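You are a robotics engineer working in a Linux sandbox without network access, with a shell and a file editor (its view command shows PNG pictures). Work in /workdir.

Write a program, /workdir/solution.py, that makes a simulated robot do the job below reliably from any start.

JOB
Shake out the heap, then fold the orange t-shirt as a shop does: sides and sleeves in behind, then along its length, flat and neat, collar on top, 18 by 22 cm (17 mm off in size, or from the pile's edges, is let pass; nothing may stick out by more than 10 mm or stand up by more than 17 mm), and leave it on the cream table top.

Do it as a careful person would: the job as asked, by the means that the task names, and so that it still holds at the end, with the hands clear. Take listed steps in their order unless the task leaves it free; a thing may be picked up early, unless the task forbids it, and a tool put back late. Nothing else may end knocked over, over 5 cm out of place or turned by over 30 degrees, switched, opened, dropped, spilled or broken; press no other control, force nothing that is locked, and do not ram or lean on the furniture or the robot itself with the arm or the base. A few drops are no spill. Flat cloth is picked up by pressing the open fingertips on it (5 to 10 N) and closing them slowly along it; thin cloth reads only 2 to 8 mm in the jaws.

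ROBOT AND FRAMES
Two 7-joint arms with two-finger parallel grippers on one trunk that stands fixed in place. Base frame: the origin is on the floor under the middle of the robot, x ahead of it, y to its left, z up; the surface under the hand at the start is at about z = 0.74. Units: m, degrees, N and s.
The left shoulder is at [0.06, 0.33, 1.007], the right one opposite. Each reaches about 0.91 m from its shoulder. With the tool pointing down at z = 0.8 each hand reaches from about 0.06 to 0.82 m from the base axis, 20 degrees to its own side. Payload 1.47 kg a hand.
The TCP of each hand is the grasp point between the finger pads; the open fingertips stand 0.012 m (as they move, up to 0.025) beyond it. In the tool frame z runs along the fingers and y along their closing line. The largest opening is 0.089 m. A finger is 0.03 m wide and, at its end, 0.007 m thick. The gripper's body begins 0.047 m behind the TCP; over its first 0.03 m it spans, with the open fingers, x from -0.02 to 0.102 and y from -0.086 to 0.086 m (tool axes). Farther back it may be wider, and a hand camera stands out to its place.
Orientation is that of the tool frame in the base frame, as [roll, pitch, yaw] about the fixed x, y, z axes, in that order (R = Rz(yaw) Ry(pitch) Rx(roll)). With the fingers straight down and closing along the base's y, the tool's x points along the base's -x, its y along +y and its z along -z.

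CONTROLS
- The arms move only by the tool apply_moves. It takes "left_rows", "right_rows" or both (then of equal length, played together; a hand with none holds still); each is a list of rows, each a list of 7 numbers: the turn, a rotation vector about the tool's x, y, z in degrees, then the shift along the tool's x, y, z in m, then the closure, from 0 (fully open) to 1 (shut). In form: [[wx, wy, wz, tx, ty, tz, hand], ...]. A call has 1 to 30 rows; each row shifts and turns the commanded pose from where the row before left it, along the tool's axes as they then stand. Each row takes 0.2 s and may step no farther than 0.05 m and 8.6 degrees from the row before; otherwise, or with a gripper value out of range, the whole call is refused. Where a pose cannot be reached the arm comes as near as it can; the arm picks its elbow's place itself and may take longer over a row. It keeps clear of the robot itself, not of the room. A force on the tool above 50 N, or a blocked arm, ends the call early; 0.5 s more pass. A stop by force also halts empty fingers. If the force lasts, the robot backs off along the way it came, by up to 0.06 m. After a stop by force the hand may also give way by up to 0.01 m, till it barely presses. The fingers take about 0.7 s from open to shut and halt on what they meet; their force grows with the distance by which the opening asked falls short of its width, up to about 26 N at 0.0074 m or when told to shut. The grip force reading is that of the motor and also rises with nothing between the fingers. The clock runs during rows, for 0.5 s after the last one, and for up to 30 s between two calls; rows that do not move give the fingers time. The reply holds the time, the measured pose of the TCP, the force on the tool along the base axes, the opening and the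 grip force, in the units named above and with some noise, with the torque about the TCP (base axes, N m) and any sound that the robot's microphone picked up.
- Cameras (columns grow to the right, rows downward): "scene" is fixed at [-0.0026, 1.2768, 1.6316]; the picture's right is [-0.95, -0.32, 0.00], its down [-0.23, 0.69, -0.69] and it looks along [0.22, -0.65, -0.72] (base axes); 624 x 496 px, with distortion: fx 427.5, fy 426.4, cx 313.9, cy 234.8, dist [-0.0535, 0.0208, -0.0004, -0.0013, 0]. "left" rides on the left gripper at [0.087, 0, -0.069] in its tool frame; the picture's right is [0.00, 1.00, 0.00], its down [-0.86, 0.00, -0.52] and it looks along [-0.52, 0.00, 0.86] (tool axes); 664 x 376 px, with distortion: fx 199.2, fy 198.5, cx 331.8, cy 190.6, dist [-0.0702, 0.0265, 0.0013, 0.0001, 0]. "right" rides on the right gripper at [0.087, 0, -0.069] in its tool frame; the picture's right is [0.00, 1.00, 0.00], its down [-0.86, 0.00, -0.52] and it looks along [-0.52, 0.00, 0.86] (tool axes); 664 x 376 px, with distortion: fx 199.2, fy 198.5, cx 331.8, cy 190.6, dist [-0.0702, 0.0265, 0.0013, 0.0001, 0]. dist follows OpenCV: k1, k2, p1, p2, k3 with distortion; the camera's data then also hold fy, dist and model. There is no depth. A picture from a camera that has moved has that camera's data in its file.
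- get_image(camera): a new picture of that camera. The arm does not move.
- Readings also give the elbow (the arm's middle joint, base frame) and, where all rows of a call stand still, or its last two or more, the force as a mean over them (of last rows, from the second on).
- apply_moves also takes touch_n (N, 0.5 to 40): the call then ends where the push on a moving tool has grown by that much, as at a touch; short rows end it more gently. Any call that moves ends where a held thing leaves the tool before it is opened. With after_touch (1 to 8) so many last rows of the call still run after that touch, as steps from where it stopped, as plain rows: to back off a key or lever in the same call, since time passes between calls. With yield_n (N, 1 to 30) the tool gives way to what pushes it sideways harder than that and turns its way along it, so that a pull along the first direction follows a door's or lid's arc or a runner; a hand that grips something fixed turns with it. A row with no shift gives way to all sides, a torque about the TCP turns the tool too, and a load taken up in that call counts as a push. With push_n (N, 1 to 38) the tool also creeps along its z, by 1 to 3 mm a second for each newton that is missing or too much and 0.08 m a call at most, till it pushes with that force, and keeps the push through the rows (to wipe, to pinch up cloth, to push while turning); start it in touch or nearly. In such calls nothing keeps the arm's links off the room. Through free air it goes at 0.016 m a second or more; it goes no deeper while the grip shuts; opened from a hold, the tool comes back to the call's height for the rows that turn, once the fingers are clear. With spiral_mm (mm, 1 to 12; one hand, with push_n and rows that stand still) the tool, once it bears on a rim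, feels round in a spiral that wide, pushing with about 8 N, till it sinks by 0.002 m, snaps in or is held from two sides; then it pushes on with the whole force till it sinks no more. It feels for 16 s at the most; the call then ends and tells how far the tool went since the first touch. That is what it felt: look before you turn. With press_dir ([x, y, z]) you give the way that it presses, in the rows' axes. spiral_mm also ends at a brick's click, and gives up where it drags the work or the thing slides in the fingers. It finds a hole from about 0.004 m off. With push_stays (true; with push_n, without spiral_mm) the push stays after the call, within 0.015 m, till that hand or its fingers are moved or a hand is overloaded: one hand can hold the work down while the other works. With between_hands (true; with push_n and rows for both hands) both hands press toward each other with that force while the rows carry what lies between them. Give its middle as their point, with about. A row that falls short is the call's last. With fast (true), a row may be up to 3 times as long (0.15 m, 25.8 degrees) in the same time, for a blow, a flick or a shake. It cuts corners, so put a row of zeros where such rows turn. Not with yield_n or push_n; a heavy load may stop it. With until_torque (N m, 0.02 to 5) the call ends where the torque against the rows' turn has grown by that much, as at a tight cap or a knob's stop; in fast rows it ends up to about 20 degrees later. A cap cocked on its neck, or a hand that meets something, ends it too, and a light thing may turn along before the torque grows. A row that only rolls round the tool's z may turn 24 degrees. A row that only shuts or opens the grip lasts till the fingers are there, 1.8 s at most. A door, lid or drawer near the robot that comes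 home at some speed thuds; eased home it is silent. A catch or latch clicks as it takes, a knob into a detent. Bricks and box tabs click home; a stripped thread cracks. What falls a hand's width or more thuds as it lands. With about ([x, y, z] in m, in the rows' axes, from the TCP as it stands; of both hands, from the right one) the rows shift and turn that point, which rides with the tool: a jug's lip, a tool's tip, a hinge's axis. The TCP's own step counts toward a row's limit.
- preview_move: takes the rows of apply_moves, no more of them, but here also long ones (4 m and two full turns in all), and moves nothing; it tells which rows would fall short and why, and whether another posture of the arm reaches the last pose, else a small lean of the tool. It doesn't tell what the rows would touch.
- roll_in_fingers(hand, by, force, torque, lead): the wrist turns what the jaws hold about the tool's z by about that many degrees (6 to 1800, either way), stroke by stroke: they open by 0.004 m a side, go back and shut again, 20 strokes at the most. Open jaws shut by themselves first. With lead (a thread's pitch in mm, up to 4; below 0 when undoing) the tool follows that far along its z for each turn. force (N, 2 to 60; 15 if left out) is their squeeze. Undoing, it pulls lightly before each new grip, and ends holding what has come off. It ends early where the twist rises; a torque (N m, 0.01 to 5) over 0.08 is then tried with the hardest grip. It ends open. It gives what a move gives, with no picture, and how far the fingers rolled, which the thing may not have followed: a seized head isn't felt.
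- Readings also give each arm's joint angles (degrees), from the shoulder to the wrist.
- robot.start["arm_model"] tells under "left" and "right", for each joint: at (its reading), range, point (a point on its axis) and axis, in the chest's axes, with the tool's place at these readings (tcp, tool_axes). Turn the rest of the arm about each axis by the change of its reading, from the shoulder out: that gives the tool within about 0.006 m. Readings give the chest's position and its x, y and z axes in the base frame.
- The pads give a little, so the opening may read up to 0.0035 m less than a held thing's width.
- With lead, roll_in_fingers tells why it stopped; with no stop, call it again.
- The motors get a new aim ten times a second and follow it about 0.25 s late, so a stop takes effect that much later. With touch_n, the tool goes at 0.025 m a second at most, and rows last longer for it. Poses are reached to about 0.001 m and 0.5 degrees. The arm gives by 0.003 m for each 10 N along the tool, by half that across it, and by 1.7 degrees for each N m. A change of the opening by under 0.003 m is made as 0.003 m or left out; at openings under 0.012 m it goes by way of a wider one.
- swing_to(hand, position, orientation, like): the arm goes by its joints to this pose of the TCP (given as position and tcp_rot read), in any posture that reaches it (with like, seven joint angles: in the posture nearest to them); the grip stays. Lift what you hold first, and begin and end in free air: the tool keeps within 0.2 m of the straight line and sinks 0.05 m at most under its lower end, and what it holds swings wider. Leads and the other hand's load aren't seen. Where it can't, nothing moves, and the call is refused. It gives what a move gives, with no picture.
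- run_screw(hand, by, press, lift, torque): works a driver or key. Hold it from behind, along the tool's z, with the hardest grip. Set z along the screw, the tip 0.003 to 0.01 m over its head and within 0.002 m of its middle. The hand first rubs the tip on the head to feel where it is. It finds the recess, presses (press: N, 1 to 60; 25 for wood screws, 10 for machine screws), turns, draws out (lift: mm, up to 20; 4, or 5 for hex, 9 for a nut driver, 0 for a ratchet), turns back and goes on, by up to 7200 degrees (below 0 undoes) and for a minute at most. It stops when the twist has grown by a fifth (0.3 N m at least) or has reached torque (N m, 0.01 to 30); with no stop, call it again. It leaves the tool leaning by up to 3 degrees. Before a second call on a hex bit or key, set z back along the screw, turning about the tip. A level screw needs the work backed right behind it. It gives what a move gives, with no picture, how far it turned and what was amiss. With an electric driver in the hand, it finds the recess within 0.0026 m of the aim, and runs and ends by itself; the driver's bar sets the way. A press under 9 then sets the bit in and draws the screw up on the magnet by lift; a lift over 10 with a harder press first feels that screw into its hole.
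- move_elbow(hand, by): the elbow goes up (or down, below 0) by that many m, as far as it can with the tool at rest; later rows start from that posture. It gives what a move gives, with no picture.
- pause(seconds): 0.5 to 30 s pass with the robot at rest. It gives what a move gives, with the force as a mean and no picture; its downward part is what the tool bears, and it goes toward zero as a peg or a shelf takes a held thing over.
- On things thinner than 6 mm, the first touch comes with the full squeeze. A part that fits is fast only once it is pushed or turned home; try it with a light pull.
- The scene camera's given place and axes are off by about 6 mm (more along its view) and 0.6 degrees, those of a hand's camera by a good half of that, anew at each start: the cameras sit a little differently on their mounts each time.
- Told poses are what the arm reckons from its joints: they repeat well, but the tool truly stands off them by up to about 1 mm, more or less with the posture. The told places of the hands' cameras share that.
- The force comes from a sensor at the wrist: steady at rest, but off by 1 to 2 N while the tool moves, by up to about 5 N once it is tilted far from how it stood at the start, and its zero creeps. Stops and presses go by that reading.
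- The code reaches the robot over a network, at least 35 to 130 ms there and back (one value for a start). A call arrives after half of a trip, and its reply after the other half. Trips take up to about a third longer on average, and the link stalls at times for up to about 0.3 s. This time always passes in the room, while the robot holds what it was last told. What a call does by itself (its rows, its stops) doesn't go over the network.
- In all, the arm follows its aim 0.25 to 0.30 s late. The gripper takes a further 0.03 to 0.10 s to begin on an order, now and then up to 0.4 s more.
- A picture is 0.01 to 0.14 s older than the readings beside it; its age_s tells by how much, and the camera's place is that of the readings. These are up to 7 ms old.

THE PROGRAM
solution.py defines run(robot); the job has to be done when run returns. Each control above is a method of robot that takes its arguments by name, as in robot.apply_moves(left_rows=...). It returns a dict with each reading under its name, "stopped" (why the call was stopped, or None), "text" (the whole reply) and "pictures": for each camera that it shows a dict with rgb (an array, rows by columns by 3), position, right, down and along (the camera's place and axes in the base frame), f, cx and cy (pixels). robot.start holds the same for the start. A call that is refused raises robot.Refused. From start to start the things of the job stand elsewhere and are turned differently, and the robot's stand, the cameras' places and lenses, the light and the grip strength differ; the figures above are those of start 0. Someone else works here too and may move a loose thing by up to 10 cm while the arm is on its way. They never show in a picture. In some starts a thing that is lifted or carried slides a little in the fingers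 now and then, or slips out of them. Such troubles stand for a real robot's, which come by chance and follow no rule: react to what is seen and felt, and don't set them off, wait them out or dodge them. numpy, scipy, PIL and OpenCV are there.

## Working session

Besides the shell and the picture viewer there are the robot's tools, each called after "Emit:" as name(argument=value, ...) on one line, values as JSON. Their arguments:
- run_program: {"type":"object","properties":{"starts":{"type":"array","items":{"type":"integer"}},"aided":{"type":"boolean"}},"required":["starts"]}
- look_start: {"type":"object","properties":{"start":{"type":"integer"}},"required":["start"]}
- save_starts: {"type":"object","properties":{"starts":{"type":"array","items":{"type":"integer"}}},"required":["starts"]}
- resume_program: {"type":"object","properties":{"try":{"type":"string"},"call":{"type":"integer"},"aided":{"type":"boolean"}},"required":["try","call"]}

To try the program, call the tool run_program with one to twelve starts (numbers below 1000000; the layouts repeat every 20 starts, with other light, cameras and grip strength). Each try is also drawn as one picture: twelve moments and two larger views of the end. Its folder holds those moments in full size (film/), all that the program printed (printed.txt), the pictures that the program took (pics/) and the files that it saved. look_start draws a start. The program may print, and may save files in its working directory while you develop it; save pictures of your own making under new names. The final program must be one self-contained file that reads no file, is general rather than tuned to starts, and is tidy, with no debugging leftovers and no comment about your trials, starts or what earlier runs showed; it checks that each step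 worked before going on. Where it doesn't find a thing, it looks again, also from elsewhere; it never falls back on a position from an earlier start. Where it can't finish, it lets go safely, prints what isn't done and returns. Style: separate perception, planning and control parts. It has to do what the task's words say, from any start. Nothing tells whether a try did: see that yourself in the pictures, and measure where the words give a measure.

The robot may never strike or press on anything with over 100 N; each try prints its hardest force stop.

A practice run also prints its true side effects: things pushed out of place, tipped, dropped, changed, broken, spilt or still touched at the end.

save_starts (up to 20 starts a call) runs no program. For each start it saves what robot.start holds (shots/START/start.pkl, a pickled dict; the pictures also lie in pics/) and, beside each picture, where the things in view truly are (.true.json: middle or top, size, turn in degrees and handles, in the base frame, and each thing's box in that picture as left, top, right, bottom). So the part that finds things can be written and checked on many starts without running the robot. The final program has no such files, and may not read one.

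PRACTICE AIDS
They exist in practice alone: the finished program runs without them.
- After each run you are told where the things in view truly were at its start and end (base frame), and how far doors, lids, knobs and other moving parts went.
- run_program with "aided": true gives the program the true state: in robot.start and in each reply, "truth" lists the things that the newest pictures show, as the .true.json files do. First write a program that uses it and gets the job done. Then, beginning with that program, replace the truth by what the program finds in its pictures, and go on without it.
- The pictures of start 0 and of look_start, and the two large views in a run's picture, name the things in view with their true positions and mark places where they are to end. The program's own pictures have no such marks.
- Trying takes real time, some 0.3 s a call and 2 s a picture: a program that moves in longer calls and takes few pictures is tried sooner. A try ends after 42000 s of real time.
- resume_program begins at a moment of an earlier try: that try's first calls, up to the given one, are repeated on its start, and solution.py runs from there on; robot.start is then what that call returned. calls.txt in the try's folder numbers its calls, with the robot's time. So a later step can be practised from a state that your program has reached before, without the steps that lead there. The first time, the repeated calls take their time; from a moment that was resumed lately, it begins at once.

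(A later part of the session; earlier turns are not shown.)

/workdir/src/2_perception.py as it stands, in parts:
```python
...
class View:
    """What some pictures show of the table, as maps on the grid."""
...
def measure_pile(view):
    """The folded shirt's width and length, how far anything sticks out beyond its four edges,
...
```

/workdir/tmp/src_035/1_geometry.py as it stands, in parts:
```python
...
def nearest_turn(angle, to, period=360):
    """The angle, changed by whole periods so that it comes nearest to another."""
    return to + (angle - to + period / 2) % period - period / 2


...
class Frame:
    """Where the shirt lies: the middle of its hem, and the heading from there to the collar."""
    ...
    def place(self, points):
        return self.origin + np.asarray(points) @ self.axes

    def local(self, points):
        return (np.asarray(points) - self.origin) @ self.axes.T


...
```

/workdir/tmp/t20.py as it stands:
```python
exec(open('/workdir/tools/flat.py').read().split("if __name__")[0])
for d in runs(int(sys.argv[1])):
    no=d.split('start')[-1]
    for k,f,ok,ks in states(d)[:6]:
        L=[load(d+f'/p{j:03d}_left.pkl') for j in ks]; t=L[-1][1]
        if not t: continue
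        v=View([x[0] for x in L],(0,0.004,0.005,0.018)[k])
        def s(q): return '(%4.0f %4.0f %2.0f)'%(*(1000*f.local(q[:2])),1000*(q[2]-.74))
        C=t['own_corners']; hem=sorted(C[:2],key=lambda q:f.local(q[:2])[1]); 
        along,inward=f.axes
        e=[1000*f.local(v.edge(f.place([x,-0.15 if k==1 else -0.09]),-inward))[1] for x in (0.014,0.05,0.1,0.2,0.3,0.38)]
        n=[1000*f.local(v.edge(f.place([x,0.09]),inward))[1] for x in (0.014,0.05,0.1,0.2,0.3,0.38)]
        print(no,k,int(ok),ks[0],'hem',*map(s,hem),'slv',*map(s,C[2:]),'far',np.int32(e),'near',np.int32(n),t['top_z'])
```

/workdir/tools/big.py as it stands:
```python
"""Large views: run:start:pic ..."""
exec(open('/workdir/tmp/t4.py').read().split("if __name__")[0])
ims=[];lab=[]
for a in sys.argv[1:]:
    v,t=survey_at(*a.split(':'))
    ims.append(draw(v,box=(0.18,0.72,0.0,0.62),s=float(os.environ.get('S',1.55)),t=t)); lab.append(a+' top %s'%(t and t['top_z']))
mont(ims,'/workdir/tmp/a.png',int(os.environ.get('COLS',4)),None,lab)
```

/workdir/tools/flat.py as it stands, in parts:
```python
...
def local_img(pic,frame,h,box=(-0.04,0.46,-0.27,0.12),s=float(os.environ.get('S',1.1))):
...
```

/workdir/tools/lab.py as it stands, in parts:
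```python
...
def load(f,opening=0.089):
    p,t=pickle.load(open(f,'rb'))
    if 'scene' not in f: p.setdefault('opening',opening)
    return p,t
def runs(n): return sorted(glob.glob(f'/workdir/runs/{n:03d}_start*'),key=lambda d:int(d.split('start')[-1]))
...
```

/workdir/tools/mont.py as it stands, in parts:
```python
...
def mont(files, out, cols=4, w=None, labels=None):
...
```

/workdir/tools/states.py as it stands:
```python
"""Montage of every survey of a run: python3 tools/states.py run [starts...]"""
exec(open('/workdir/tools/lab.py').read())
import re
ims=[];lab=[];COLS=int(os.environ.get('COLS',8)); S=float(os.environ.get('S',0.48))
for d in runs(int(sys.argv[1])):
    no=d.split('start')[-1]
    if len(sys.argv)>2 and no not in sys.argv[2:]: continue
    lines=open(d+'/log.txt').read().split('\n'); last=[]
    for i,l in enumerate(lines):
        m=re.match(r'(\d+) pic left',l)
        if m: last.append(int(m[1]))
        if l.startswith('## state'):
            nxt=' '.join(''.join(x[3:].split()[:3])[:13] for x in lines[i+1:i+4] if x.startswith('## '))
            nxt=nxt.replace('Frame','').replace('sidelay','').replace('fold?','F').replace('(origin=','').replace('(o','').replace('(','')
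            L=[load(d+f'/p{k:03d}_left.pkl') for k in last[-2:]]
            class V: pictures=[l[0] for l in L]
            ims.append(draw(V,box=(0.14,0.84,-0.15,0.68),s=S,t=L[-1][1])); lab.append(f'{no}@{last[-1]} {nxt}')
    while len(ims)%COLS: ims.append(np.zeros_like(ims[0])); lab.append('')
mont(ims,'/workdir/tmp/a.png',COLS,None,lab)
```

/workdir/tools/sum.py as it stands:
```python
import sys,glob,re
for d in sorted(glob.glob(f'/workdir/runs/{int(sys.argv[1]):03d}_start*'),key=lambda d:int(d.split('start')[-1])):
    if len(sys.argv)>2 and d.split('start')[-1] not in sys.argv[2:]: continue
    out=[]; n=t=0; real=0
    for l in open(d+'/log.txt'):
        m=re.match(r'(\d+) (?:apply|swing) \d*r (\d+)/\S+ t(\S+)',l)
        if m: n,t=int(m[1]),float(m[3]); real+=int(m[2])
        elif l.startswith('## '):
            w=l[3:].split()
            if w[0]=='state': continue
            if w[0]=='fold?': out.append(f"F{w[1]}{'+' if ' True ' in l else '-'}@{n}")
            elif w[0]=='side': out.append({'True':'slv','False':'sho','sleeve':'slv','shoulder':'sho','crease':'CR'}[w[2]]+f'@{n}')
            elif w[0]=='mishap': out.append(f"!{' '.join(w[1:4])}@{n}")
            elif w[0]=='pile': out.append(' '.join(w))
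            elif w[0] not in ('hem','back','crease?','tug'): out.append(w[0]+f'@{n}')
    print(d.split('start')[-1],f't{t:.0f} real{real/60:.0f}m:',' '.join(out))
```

Emit:
run_program(starts=[60,61,62,63,64,65,66,69,71,75,78,79], aided=true)

```text
start 60: the program ran to its end; ended at 287 s after 174 calls; force stops 0; side effects: none; picture: runs/038_start60/film.png
truly, at the start (base frame, m): cream table top top [0.597, 0.428, 0.74], turned 90.0 degrees; orange t-shirt middle [0.59, 0.447, 0.772], its own corners (two of the hem, then the upper outer ends) [[0.511, 0.443, 0.741], [0.583, 0.451, 0.741], [0.639, 0.349, 0.741], [0.535, 0.524, 0.741]], the middle of its top edge [0.674, 0.425, 0.745], 20% lying open; shallow tiffin tin middle [0.487, -0.272, 0.763], turned 90.0 degrees; shallow tiffin tin middle [0.632, -0.272, 0.763], turned 90.0 degrees; laundry tub middle [0.815, 0.119, 0.775], turned -106.0 degrees
truly, at the end (base frame, m): cream table top top [0.597, 0.428, 0.74], turned 90.0 degrees; orange t-shirt middle [0.372, 0.072, 0.752], its own corners (two of the hem, then the upper outer ends) [[0.371, -0.039, 0.751], [0.333, -0.026, 0.751], [0.426, 0.03, 0.755], [0.314, 0.058, 0.752]], the middle of its top edge [0.351, -0.027, 0.755], 26% lying open; shallow tiffin tin middle [0.487, -0.272, 0.763], turned 90.0 degrees; shallow tiffin tin middle [0.487, -0.412, 0.763], turned 90.0 degrees
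The shirt is folded and lies on the table.

start 61: the program ran to its end; ended at 399 s after 212 calls; force stops 0; side effects: child tee is still touched; picture: runs/038_start61/film.png
truly, at the start (base frame, m): cream table top top [0.597, 0.328, 0.74], turned 90.0 degrees; orange t-shirt middle [0.59, 0.347, 0.772], its own corners (two of the hem, then the upper outer ends) [[0.511, 0.343, 0.741], [0.583, 0.351, 0.741], [0.639, 0.249, 0.741], [0.535, 0.424, 0.741]], the middle of its top edge [0.674, 0.325, 0.745], 20% lying open; laundry tub middle [0.827, -0.045, 0.775], turned -97.0 degrees; shallow tiffin tin middle [0.487, -0.372, 0.763], turned 90.0 degrees
truly, at the end (base frame, m): cream table top top [0.597, 0.328, 0.74], turned 90.0 degrees; orange t-shirt middle [0.405, 0.391, 0.753], its own corners (two of the hem, then the upper outer ends) [[0.359, 0.178, 0.75], [0.399, 0.338, 0.749], [0.405, 0.64, 0.761], [0.42, 0.214, 0.741]], the middle of its top edge [0.462, 0.465, 0.742], 41% lying open

start 62: the program ran to its end; ended at 412 s after 221 calls; force stops 0; side effects: none; picture: runs/038_start62/film.png
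truly, at the start (base frame, m): cream table top top [0.597, 0.378, 0.74], turned 90.0 degrees; orange t-shirt middle [0.584, 0.379, 0.772], its own corners (two of the hem, then the upper outer ends) [[0.663, 0.383, 0.741], [0.591, 0.375, 0.741], [0.535, 0.477, 0.741], [0.639, 0.302, 0.741]], the middle of its top edge [0.5, 0.401, 0.745], 20% lying open; shallow tiffin tin middle [0.487, -0.322, 0.763], turned 90.0 degrees; laundry tub middle [0.77, 0.051, 0.775], turned -69.0 degrees
truly, at the end (base frame, m): cream table top top [0.597, 0.378, 0.74], turned 90.0 degrees; orange t-shirt middle [0.45, 0.336, 0.745], its own corners (two of the hem, then the upper outer ends) [[0.52, 0.095, 0.742], [0.264, 0.158, 0.752], [0.455, 0.45, 0.747], [0.655, 0.376, 0.741]], the middle of its top edge [0.475, 0.528, 0.742], 81% lying open; shallow tiffin tin middle [0.487, -0.322, 0.763], turned 90.0 degrees; shallow tiffin tin middle [0.487, -0.462, 0.763], turned 90.0 degrees

start 63: the program ran to its end; ended at 408 s after 214 calls; force stops 0; side effects: none; picture: runs/038_start63/film.png
truly, at the start (base frame, m): cream table top top [0.597, 0.428, 0.74], turned 90.0 degrees; orange t-shirt middle [0.59, 0.447, 0.772], its own corners (two of the hem, then the upper outer ends) [[0.511, 0.443, 0.741], [0.583, 0.451, 0.741], [0.639, 0.349, 0.741], [0.535, 0.524, 0.741]], the middle of its top edge [0.674, 0.425, 0.745], 20% lying open; shallow tiffin tin middle [0.487, -0.272, 0.763], turned 90.0 degrees; laundry tub middle [0.774, 0.055, 0.775], turned -95.0 degrees; shallow tiffin tin middle [0.632, -0.272, 0.763], turned 90.0 degrees
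truly, at the end (base frame, m): cream table top top [0.597, 0.428, 0.74], turned 90.0 degrees; orange t-shirt middle [0.436, 0.356, 0.748], its own corners (two of the hem, then the upper outer ends) [[0.254, 0.184, 0.744], [0.451, 0.122, 0.742], [0.543, 0.387, 0.741], [0.477, 0.457, 0.752]], the middle of its top edge [0.478, 0.55, 0.742], 72% lying open; shallow tiffin tin middle [0.487, -0.272, 0.763], turned 90.0 degrees; shallow tiffin tin middle [0.487, -0.412, 0.763], turned 90.0 degrees

start 64: the program ran to its end; ended at 400 s after 211 calls; force stops 0; side effects: child tee is still touched; picture: runs/038_start64/film.png
truly, at the start (base frame, m): cream table top top [0.597, 0.478, 0.74], turned 90.0 degrees; orange t-shirt middle [0.59, 0.497, 0.772], its own corners (two of the hem, then the upper outer ends) [[0.511, 0.493, 0.741], [0.583, 0.501, 0.741], [0.639, 0.399, 0.741], [0.535, 0.574, 0.741]], the middle of its top edge [0.674, 0.475, 0.745], 20% lying open; shallow tiffin tin middle [0.487, -0.222, 0.763], turned 90.0 degrees
truly, at the end (base frame, m): cream table top top [0.597, 0.478, 0.74], turned 90.0 degrees; orange t-shirt middle [0.346, 0.295, 0.746], its own corners (two of the hem, then the upper outer ends) [[0.262, 0.05, 0.757], [0.404, 0.272, 0.741], [0.273, 0.545, 0.743], [0.535, 0.167, 0.758]], the middle of its top edge [0.461, 0.412, 0.742], 67% lying open; shallow tiffin tin middle [0.487, -0.222, 0.763], turned 90.0 degrees

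start 65: the program ran to its end; ended at 399 s after 229 calls; force stops 0; side effects: none; picture: runs/038_start65/film.png
truly, at the start (base frame, m): cream table top top [0.597, 0.528, 0.74], turned 90.0 degrees; orange t-shirt middle [0.584, 0.529, 0.772], its own corners (two of the hem, then the upper outer ends) [[0.663, 0.533, 0.741], [0.591, 0.525, 0.741], [0.535, 0.627, 0.741], [0.639, 0.452, 0.741]], the middle of its top edge [0.5, 0.551, 0.745], 20% lying open; shallow tiffin tin middle [0.487, -0.172, 0.763], turned 90.0 degrees
truly, at the end (base frame, m): cream table top top [0.597, 0.528, 0.74], turned 90.0 degrees; orange t-shirt middle [0.412, 0.355, 0.746], its own corners (two of the hem, then the upper outer ends) [[0.239, 0.154, 0.744], [0.535, 0.128, 0.743], [0.572, 0.437, 0.749], [0.405, 0.442, 0.749]], the middle of its top edge [0.413, 0.561, 0.742], 79% lying open; shallow tiffin tin middle [0.487, -0.312, 0.763], turned 90.0 degrees; shallow tiffin tin middle [0.487, -0.172, 0.763], turned 90.0 degrees; tiffin lid middle [0.477, -0.452, 0.757], turned 90.0 degrees

start 66: the program ran to its end; ended at 379 s after 221 calls; force stops 0; side effects: none; picture: runs/038_start66/film.png
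truly, at the start (base frame, m): cream table top top [0.597, 0.428, 0.74], turned 90.0 degrees; orange t-shirt middle [0.59, 0.447, 0.772], its own corners (two of the hem, then the upper outer ends) [[0.511, 0.443, 0.741], [0.583, 0.451, 0.741], [0.639, 0.349, 0.741], [0.535, 0.524, 0.741]], the middle of its top edge [0.674, 0.425, 0.745], 20% lying open; shallow tiffin tin middle [0.487, -0.272, 0.763], turned 90.0 degrees; shallow tiffin tin middle [0.632, -0.272, 0.763], turned 90.0 degrees; laundry tub middle [0.806, 0.121, 0.775], turned -78.0 degrees
truly, at the end (base frame, m): cream table top top [0.597, 0.428, 0.74], turned 90.0 degrees; orange t-shirt middle [0.405, 0.326, 0.746], its own corners (two of the hem, then the upper outer ends) [[0.462, 0.078, 0.742], [0.305, 0.122, 0.748], [0.442, 0.449, 0.756], [0.575, 0.36, 0.741]], the middle of its top edge [0.436, 0.518, 0.743], 71% lying open

start 69: the program ran to its end; ended at 400 s after 235 calls; force stops 0; side effects: child tee is still touched; picture: runs/038_start69/film.png
truly, at the start (base frame, m): cream table top top [0.597, 0.428, 0.74], turned 90.0 degrees; orange t-shirt middle [0.584, 0.429, 0.772], its own corners (two of the hem, then the upper outer ends) [[0.663, 0.433, 0.741], [0.591, 0.425, 0.741], [0.535, 0.527, 0.741], [0.639, 0.352, 0.741]], the middle of its top edge [0.5, 0.451, 0.745], 20% lying open; shallow tiffin tin middle [0.487, -0.272, 0.763], turned 90.0 degrees; laundry tub middle [0.777, 0.083, 0.775], turned -72.0 degrees; shallow tiffin tin middle [0.632, -0.272, 0.763], turned 90.0 degrees
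truly, at the end (base frame, m): cream table top top [0.597, 0.428, 0.74], turned 90.0 degrees; orange t-shirt middle [0.552, 0.288, 1.025], its own corners (two of the hem, then the upper outer ends) [[0.51, 0.309, 0.983], [0.463, 0.07, 1.114], [0.635, 0.336, 1.072], [0.582, 0.404, 0.801]], the middle of its top edge [0.623, 0.448, 1.058], 18% lying open

start 71: the program ran to its end; ended at 298 s after 169 calls; force stops 0; side effects: none; picture: runs/038_start71/film.png
truly, at the start (base frame, m): cream table top top [0.597, 0.428, 0.74], turned 90.0 degrees; orange t-shirt middle [0.59, 0.447, 0.772], its own corners (two of the hem, then the upper outer ends) [[0.511, 0.443, 0.741], [0.583, 0.451, 0.741], [0.639, 0.349, 0.741], [0.535, 0.524, 0.741]], the middle of its top edge [0.674, 0.425, 0.745], 20% lying open; laundry tub middle [0.777, 0.064, 0.775], turned -90.0 degrees; shallow tiffin tin middle [0.487, -0.272, 0.763], turned 90.0 degrees
truly, at the end (base frame, m): cream table top top [0.597, 0.428, 0.74], turned 90.0 degrees; orange t-shirt middle [0.368, 0.074, 0.752], its own corners (two of the hem, then the upper outer ends) [[0.392, -0.038, 0.761], [0.332, -0.038, 0.757], [0.431, 0.057, 0.756], [0.321, 0.045, 0.748]], the middle of its top edge [0.366, -0.016, 0.746], 26% lying open; shallow tiffin tin middle [0.487, -0.272, 0.763], turned 90.0 degrees; shallow tiffin tin middle [0.487, -0.412, 0.763], turned 90.0 degrees
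The shirt is folded and lies on the table.

start 75: the program ran to its end; ended at 286 s after 173 calls; force stops 0; side effects: none; picture: runs/038_start75/film.png
truly, at the start (base frame, m): cream table top top [0.597, 0.428, 0.74], turned 90.0 degrees; orange t-shirt middle [0.59, 0.447, 0.772], its own corners (two of the hem, then the upper outer ends) [[0.511, 0.443, 0.741], [0.583, 0.451, 0.741], [0.639, 0.349, 0.741], [0.535, 0.524, 0.741]], the middle of its top edge [0.674, 0.425, 0.745], 20% lying open; shallow tiffin tin middle [0.632, -0.272, 0.763], turned 90.0 degrees; shallow tiffin tin middle [0.487, -0.272, 0.763], turned 90.0 degrees; laundry tub middle [0.786, 0.097, 0.775], turned -73.0 degrees
truly, at the end (base frame, m): cream table top top [0.597, 0.428, 0.74], turned 90.0 degrees; orange t-shirt middle [0.37, 0.076, 0.751], its own corners (two of the hem, then the upper outer ends) [[0.381, -0.044, 0.753], [0.324, -0.022, 0.753], [0.429, 0.044, 0.753], [0.324, 0.07, 0.748]], the middle of its top edge [0.361, -0.024, 0.746], 27% lying open; shallow tiffin tin middle [0.487, -0.272, 0.763], turned 90.0 degrees; shallow tiffin tin middle [0.487, -0.412, 0.763], turned 90.0 degrees
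The shirt is folded and lies on the table.

start 78: the program ran to its end; ended at 271 s after 164 calls; force stops 0; side effects: none; picture: runs/038_start78/film.png
truly, at the start (base frame, m): cream table top top [0.597, 0.378, 0.74], turned 90.0 degrees; orange t-shirt middle [0.59, 0.397, 0.772], its own corners (two of the hem, then the upper outer ends) [[0.511, 0.393, 0.741], [0.583, 0.401, 0.741], [0.639, 0.299, 0.741], [0.535, 0.474, 0.741]], the middle of its top edge [0.674, 0.375, 0.745], 20% lying open; shallow tiffin tin middle [0.487, -0.322, 0.763], turned 90.0 degrees; laundry tub middle [0.834, -0.004, 0.775], turned -114.0 degrees; shallow tiffin tin middle [0.632, -0.322, 0.763], turned 90.0 degrees
truly, at the end (base frame, m): cream table top top [0.597, 0.378, 0.74], turned 90.0 degrees; orange t-shirt middle [0.369, 0.076, 0.753], its own corners (two of the hem, then the upper outer ends) [[0.382, -0.036, 0.755], [0.319, -0.021, 0.756], [0.428, 0.039, 0.755], [0.322, 0.055, 0.749]], the middle of its top edge [0.346, -0.029, 0.745], 27% lying open; shallow tiffin tin middle [0.487, -0.322, 0.763], turned 90.0 degrees; shallow tiffin tin middle [0.487, -0.462, 0.763], turned 90.0 degrees
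The shirt is folded and lies on the table.

start 79: the program ran to its end; ended at 224 s after 133 calls; force stops 0; side effects: none; picture: runs/038_start79/film.png
truly, at the start (base frame, m): cream table top top [0.597, 0.428, 0.74], turned 90.0 degrees; orange t-shirt middle [0.584, 0.429, 0.772], its own corners (two of the hem, then the upper outer ends) [[0.663, 0.434, 0.741], [0.591, 0.425, 0.741], [0.534, 0.527, 0.741], [0.639, 0.352, 0.741]], the middle of its top edge [0.5, 0.451, 0.745], 20% lying open; shallow tiffin tin middle [0.487, -0.272, 0.763], turned 90.0 degrees; shallow tiffin tin middle [0.632, -0.272, 0.763], turned 90.0 degrees; laundry tub middle [0.78, 0.113, 0.775], turned -98.0 degrees
truly, at the end (base frame, m): cream table top top [0.597, 0.428, 0.74], turned 90.0 degrees; orange t-shirt middle [0.319, -0.026, 0.753], its own corners (two of the hem, then the upper outer ends) [[0.342, -0.137, 0.749], [0.293, -0.119, 0.746], [0.363, -0.076, 0.76], [0.262, -0.051, 0.751]], the middle of its top edge [0.322, -0.123, 0.746], 24% lying open; shallow tiffin tin middle [0.487, -0.272, 0.763], turned 90.0 degrees; shallow tiffin tin middle [0.487, -0.412, 0.763], turned 90.0 degrees
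The shirt is folded and lies on the table.
```

```bash
cd /workdir && python3 tools/sum.py 38
```

```text
60 t287 real94m: shake@6 diagonal@39 sho@69 CR@86 F1+@104 F2+@118 F2+@127 pile 0.177 0.211 0.004 0.016 verdict@153 draw@153 pile 0.178 0.211 0.004 0.017 verdict@171
61 t398 real133m: shake@8 diagonal@36 sho@64 sho@81 sho@100 CR@117 F1-@133 CR@133 F1+@147 F2-@163 F1-@163 shake@163 shake@198
62 t412 real132m: shake@5 sho@44 CR@61 F1+@75 F2+@91 F2+@102 pile 0.189 0.218 0.004 0.021 verdict@128 shake@128 shake@161 sho@202 sho@219
63 t407 real130m: shake@7 diagonal@40 sho@68 sho@85 sho@104 CR@121 F1-@135 CR@135 F1-@149 sho@149 CR@168 F1-@182 CR@182 F1-@196 sho@196 CR@213
64 t400 real134m: shake@5 diagonal@35 sho@65 CR@82 F1+@100 F2+@114 F2+@123 pile 0.179 0.215 0.003 0.02 verdict@149 shake@149 shake@188
65 t399 real133m: shake@5 sho@42 CR@64 F1+@78 F2+@94 F2+@105 pile 0.187 0.211 0.004 0.016 verdict@131 draw@131 pile 0.187 0.213 0.004 0.017 verdict@145 shake@145 shake@176 sho@210
66 t379 real133m: shake@6 sho@43 CR@60 F1+@74 F2+@90 F2+@101 pile 0.18 0.208 0.006 0.008 verdict@127 shake@127 shake@160 sho@194 CR@211
69 t400 real134m: shake@5 sho@44 CR@61 F1+@75 F2+@91 F2+@102 pile 0.181 0.215 0.005 0.022 verdict@128 shake@128 shake@163 diagonal@195 sho@227
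71 t298 real96m: shake@6 diagonal@36 sho@66 CR@83 F1+@101 F2+@115 F2+@124 pile 0.175 0.209 0.002 0.013 verdict@150 draw@150 pile 0.178 0.212 0.004 0.016 verdict@166
75 t286 real93m: shake@8 diagonal@38 sho@70 CR@87 F1+@105 F2+@119 F2+@128 pile 0.177 0.208 0.005 0.011 verdict@154 draw@154 pile 0.177 0.209 0.005 0.012 verdict@170
78 t270 real98m: shake@7 diagonal@40 sho@61 CR@78 F1+@92 F2+@108 F2+@119 pile 0.177 0.207 0.002 0.01 verdict@145 draw@145 pile 0.177 0.208 0.003 0.011 verdict@161
79 t224 real76m: shake@5 sho@42 CR@59 F1+@73 F2+@91 F2+@102 pile 0.176 0.206 0.008 0.007 verdict@128
```

```bash
cd /workdir && cat > tools/pile3.py <<'E'
"""Piles in their own frame with truth: pile3.py run starts"""
exec(open('/workdir/tools/flat.py').read().split("if __name__")[0])
exec(open('/workdir/tools/stereo.py').read().split("if __name__")[0])
ims=[];lab=[]
for d in runs(int(sys.argv[1])):
    no=d.split('start')[-1]
    if len(sys.argv)>2 and no not in sys.argv[2:]: continue
    last=[]; hem=[]
    for l in open(d+'/log.txt'):
        m=re.match(r'(\d+) pic left',l)
        if m: last.append(int(m[1]))
        if l.startswith('## hem'): hem.append(l[7:-1])
        if l.startswith('## pile'):
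            L=[load(d+f'/p{k:03d}_left.pkl') for k in last[-2:]]; t=L[-1][1]
            v=View([x[0] for x in L],0.018); rim=v.outline
            a=nearest_turn(np.angle((((np.roll(rim,15,axis=0)-rim)@[1,1j])**4).sum(),deg=True)/4,81,90)
            f=Frame(v.centre,a); f=Frame(f.place([f.local(rim)[:,0].min(),0]),a)
            im=local_img(L[0][0],f,0.018,box=(-0.025,0.24,-0.12,0.12),s=1.5)
            s=''
            if t:
                s=' '.join('(%4.0f %4.0f %3.0f)'%(*(1000*f.local(q[:2])),1000*(q[2]-.74)) for q in t['own_corners']+[t['neck']])+' top %s'%t['top_z']
            print(no,np.round(measure_pile(v),3),s,*hem); hem=[]
            ims.append(im); lab.append(f'{no}@{last[-1]} {t and t["top_z"]} {l[8:-1]}')
mont(ims,'/workdir/tmp/a.png',5,None,lab)
E
python3 tools/pile3.py 38
```

```text
60 [0.177 0.211 0.004 0.016] (   2  -24  11) (   7   16  12) (  81  -65  15) (  86   51  12) (  10   -2  15) top 0.774 left [-0.0098 -0.001 ] right [-0.01  -0.001]
60 [0.178 0.211 0.004 0.017] (   3  -25  11) (   8   15  11) (  82  -65  15) (  87   51  12) (  11   -3  15) top 0.774
62 [0.189 0.218 0.004 0.021] (  -1  -32  12) (   6   45   7) ( 104  -40  24) ( 155   20  12) (  33  -18  14) top 0.779 left [ 0.009 -0.001] right [ 0.0012 -0.001 ]
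64 [0.179 0.215 0.003 0.02 ] (   1  -42  12) (   3   18   8) (  95  -64  17) (  99   55  10) (  20   -6  17) top 0.781 left [-0.011   0.0056] right [-0.012   0.0056]
65 [0.187 0.211 0.004 0.016] (  -2  -44  11) (   4   34   4) (  79  -39  21) (  94   47   9) (  17   -9   6) top 0.779 left [-0.0088 -0.0031] right [-0.0093 -0.0031]
65 [0.187 0.213 0.004 0.017] (   0  -43  11) (   6   34   4) (  81  -39  20) (  96   46   9) (  19   -8   6) top 0.778
66 [0.18  0.208 0.006 0.008] (  -2  -42  14) (   5   30  18) (  88  -58  14) (  93   50  10) (  14   -1   6) top 0.778 left [-0.005   0.0039] right [-0.01    0.0039]
69 [0.181 0.215 0.005 0.022] (   1  -37  14) (   5   16   8) (  98  -44  20) (  95   56   9) (  27  -12   9) top 0.776 left [-0.0008  0.0031] right [-0.0018  0.0031]
71 [0.175 0.209 0.002 0.013] (   1  -31  21) (  -3   28  17) (  98  -62  15) (  79   45   9) (  21   -5   6) top 0.782 left [-0.018  0.004] right [-0.0105  0.004 ]
71 [0.178 0.212 0.004 0.016] (   3  -30  21) (  -1   29  17) ( 101  -63  16) (  82   46   8) (  24   -3   6) top 0.78
75 [0.177 0.208 0.005 0.011] (  -2  -38  13) (   6   23  13) (  94  -64  14) (  97   43   8) (  12  -14   6) top 0.776 left [-0.0028  0.0022] right [-0.007   0.0022]
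75 [0.177 0.209 0.005 0.012] (  -1  -38  13) (   8   23  13) (  96  -65  13) (  98   43   8) (  14  -14   6) top 0.775
78 [0.177 0.207 0.002 0.01 ] (   5  -33  15) (   7   32  15) (  87  -62  17) (  82   44  10) (   4    3   5) top 0.781 left [0.004  0.0008] right [0.0022 0.0008]
78 [0.177 0.208 0.003 0.011] (   5  -33  15) (   7   32  16) (  88  -63  15) (  82   44   9) (   5    4   5) top 0.781
79 [0.176 0.206 0.008 0.007] (   0  -35   9) (  13   16   6) (  63  -50  20) (  78   53  11) (  12  -13   6) top 0.778 left [ 0.0022 -0.0004] right [-0.0028 -0.0004]
```

View /workdir/tmp/a.png

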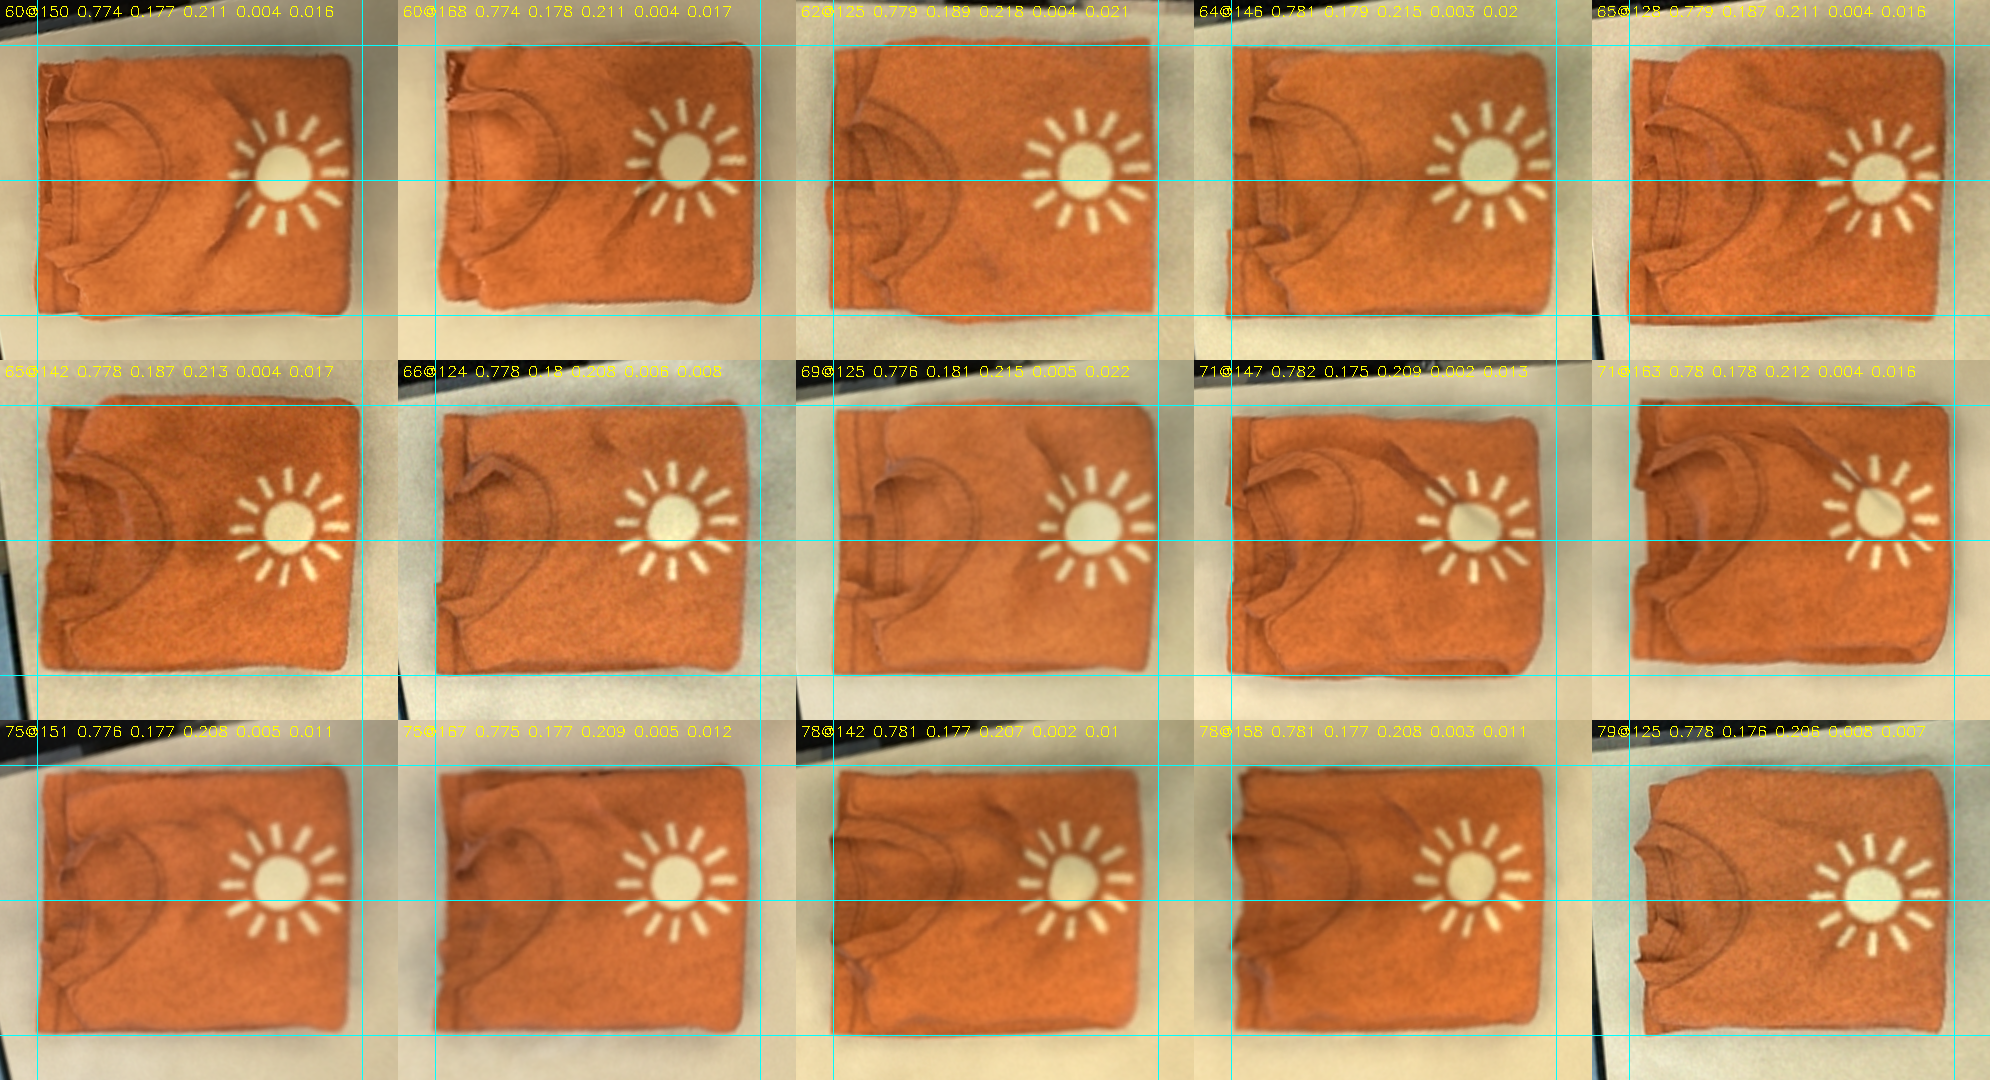

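```bash
cd /workdir && COLS=11 S=0.43 python3 tools/states.py 38 61 63 62 64 65 66 69; grep -H '## fold?' runs/038_start6[13]/log.txt | sed 's/Frame.*angle=/ /' | cut -c10-140; python3 tmp/t20.py 38 | grep -E '^[0-9]+ 1 '
```

```text
start61/log.txt:## fold? 1  75.66961975876488) 1.0 False hem4 collar23 fold+8 seam-14 slv-73 sh-39 exc52
start61/log.txt:## fold? 1  79.04108462248577) 1.12 True hem7 collar10 fold+6 seam-7 slv-47 sh-17 exc36
start61/log.txt:## fold? 2  80.83396433243279) 1.12 False hem28 collar44 fold+40 fold-6 exc41
start61/log.txt:## fold? 1  78.89755825493275) 1.12 False hem21 collar41 fold+6 seam-102 slv-186 sh-106 exc112
start63/log.txt:## fold? 1  76.56181268675586) 1.0 False hem7 collar18 fold+8 seam-28 slv-64 sh-34 exc51
start63/log.txt:## fold? 1  76.77545024014323) 1.12 False hem7 collar9 fold+6 seam-21 slv-36 sh-17 exc31
start63/log.txt:## fold? 1  76.12957310411753) 1.24 False hem4 collar20 fold+7 seam-31 slv-56 sh-37 exc49
start63/log.txt:## fold? 1  75.65470408240003) 1.3599999999999999 False hem4 collar17 fold+5 seam-22 slv-46 sh-28 exc41
60 1 1 101 hem (  -1 -154  2) (   8   19 13) slv ( 347  -64  8) ( 333 -239  8) far [-156 -156 -156 -156 -189 -164] near [85 87 85 85 85 91] 0.77
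61 1 0 132 hem (   1 -110  2) (   6   62 11) slv ( 292   19 11) ( 282 -181  1) far [-154 -153 -151 -146 -178 -150] near [86 87 87 86 89 93] 0.774
61 1 1 146 hem (  -0 -123  2) (  11   78 11) slv ( 324  -37 17) ( 294 -204  1) far [-164 -165 -164 -160 -189 -132] near [93 97 94 89 94 87] 0.772
61 1 0 160 hem (  13  -32 21) (  20   70 11) slv ( 332  -41 14) ( 320   45 31) far [-150 -149 -149 -150 -150 -150] near [90 89 91 88 95 87] 0.783
62 1 1 74 hem (  -3 -147  2) (   9   40  6) slv ( 338  -43  6) ( 323 -238  3) far [-167 -168 -168 -160 -189 -166] near [92 92 94 93 91 91] 0.769
63 1 0 134 hem (   9 -101  2) (   2   67  8) slv ( 334  -39 16) ( 280 -188  1) far [-125 -157 -149 -123 -185 -149] near [88 90 91 86 87 95] 0.769
63 1 0 148 hem (  10 -115  2) (   7   68  7) slv ( 337  -31 22) ( 295 -231  3) far [-135 -160 -154 -135 -189 -129] near [87 89 90 87 86 92] 0.768
63 1 0 181 hem (   4  -82  2) (   3   74 11) slv ( 321  -40 14) ( 290 -205  8) far [-138 -140 -136 -123 -189 -149] near [91 92 91 89 81 89] 0.77
63 1 0 195 hem (   8 -104  2) (   7   67 13) slv ( 326  -39 17) ( 302 -210  7) far [-152 -155 -152 -135 -189 -116] near [86 88 88 86 85 91] 0.769
64 1 1 97 hem (  -1 -152  3) (   3   19 10) slv ( 351  -62 12) ( 330 -230  7) far [-157 -158 -157 -154 -189 -160] near [89 83 84 83 86 89] 0.765
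65 1 1 77 hem (  -1 -151  2) (   3   43  4) slv ( 355  -39 10) ( 333 -231  3) far [-157 -158 -160 -162 -189 -153] near [87 89 89 87 87 88] 0.773
66 1 1 73 hem (   0 -151  3) (   5   27 18) slv ( 344  -60  9) ( 332 -232  5) far [-157 -157 -157 -154 -189 -157] near [84 84 82 84 85 88] 0.763
69 1 1 74 hem (  -1 -148  2) (   3   17  7) slv ( 342  -50  7) ( 329 -239  2) far [-158 -158 -157 -156 -189 -164] near [89 88 86 86 88 90] 0.768
71 1 1 98 hem (   1 -156  4) (   1   40 19) slv ( 341  -73 11) ( 312 -218  1) far [-153 -157 -158 -152 -189 -154] near [84 85 85 84 85 87] 0.769
75 1 1 102 hem (   0 -155  7) (   8   25 18) slv ( 345  -64 12) ( 326 -236  4) far [-158 -159 -158 -153 -189 -148] near [76 85 83 87 84 87] 0.767
78 1 1 91 hem (   5 -153 14) (   8   28 18) slv ( 351  -65  7) ( 338 -228  3) far [-155 -153 -150 -148 -189 -158] near [84 81 84 83 87 92] 0.765
79 1 1 72 hem (  -2 -146  2) (  10   18  8) slv ( 363  -49 10) ( 329 -237  1) far [-156 -156 -154 -155 -189 -162] near [82 84 85 84 87 91] 0.765
```

View /workdir/tmp/a.png

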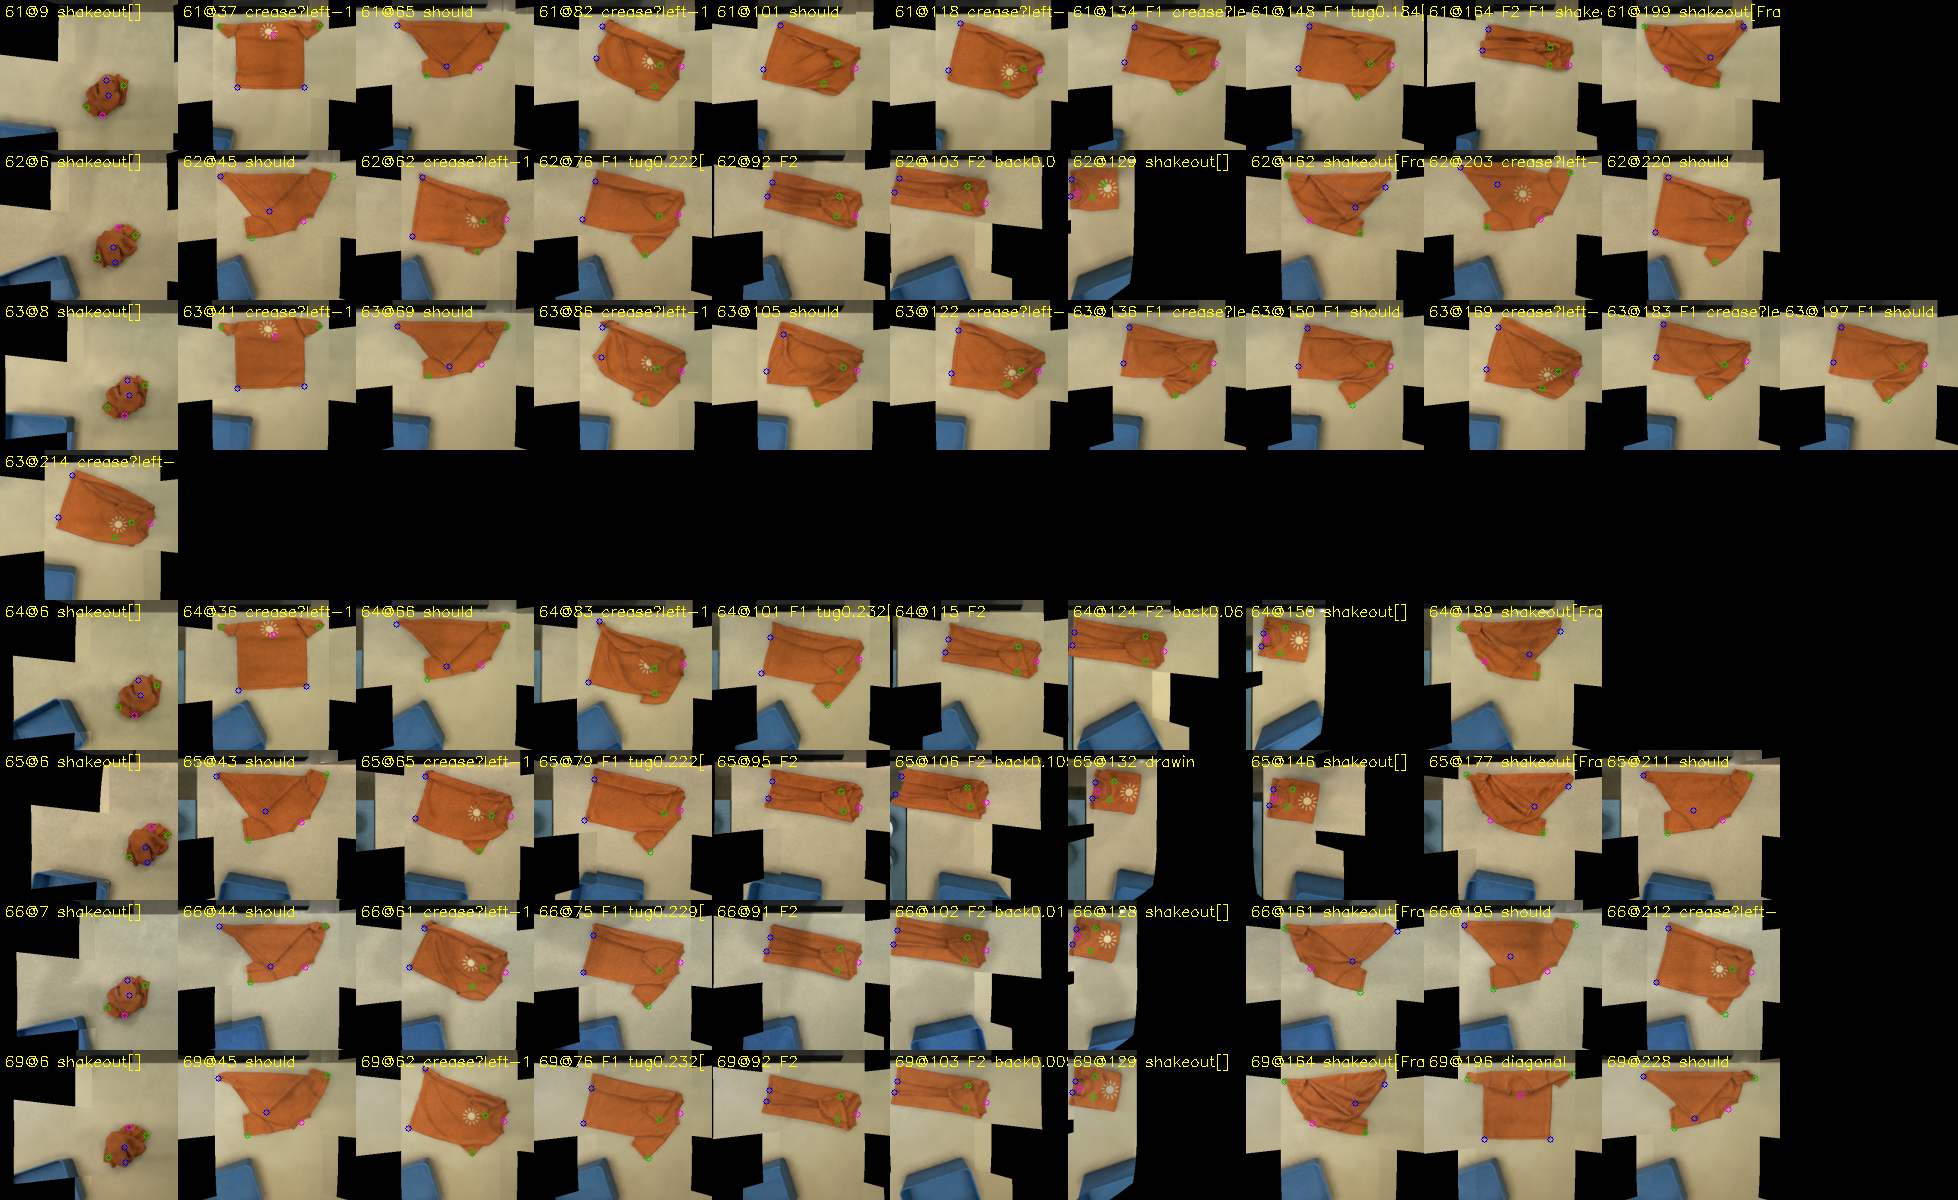

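```bash
cd /workdir && cat tmp/t4.py | head -20; S=1.05 COLS=6 python3 tools/big.py 38:61:37 38:61:65 38:61:82 38:63:41 38:63:69 38:63:86 35:40:36 35:40:64 35:40:81 38:64:36 38:64:66 38:64:83 38:60:40 38:60:70 38:60:87 38:71:37 38:71:67 38:71:84 38:75:39 38:75:71 38:75:88 38:78:41 38:78:62 38:78:79; grep -H 'crease?' runs/038_start*/log.txt | grep 'right -1' | cut -c10-70 | tr '\n' ';'
```

```text
"""Large views of chosen surveys with fitted frames: run:start:pic ..."""
exec(open('/workdir/tools/lab.py').read()); exec(open('/workdir/dev/spy.py').read())
import re
def survey_at(r,s,k,h=0.003):
    d=f'/workdir/runs/{int(r):03d}_start{s}'; fs=[f for f in pics(d,'left') if int(os.path.basename(f)[1:4])<=int(k)][-2:]
    L=[load(f) for f in fs]; return View([x[0] for x in L],h),L[-1][1]
if __name__=='__main__':
  ims=[];lab=[]
  for a in sys.argv[1:]:
    v,t=survey_at(*a.split(':')); f,sh=fit_shape(v,PATTERN)
    print(a,'area %.3f share %.2f'%(v.area,sh),np.round(f.origin,2),round(f.angle),MISSES(v,f,0), 'tips',[np.round(p,2).tolist() for p,_ in v.tips()])
    ims.append(draw(v,box=(0.14,0.8,-0.1,0.7),s=0.95,t=t,shapes=[f.place(PATTERN)],grips=[Grip(*p) for p in v.tips()])); lab.append(a)
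  mont(ims,'/workdir/tmp/a.png',5,None,lab)
start60/log.txt:## crease? right -1 False 0.007;start61/log.txt:## crease? right -1 False 0.006;start61/log.txt:## crease? right -1 False 0.025;start61/log.txt:## crease? right -1 False 0.007;start62/log.txt:## crease? right -1 False 0.002;start62/log.txt:## crease? right -1 False 0.077;start63/log.txt:## crease? right -1 False 0.009;start63/log.txt:## crease? right -1 False 0.033;start63/log.txt:## crease? right -1 False 0.004;start63/log.txt:## crease? right -1 False 0.005;start63/log.txt:## crease? right -1 False 0.004;start64/log.txt:## crease? right -1 False 0.002;start65/log.txt:## crease? right -1 False 0.018;start66/log.txt:## crease? right -1 False 0.021;start66/log.txt:## crease? right -1 False 0.003;start69/log.txt:## crease? right -1 False 0.004;start71/log.txt:## crease? right -1 False 0.011;start75/log.txt:## crease? right -1 False 0.005;start75/log.txt:## crease? right -1 False 0.018;start78/log.txt:## crease? right -1 False 0.002;start79/log.txt:## crease? right -1 False 0.005;
```

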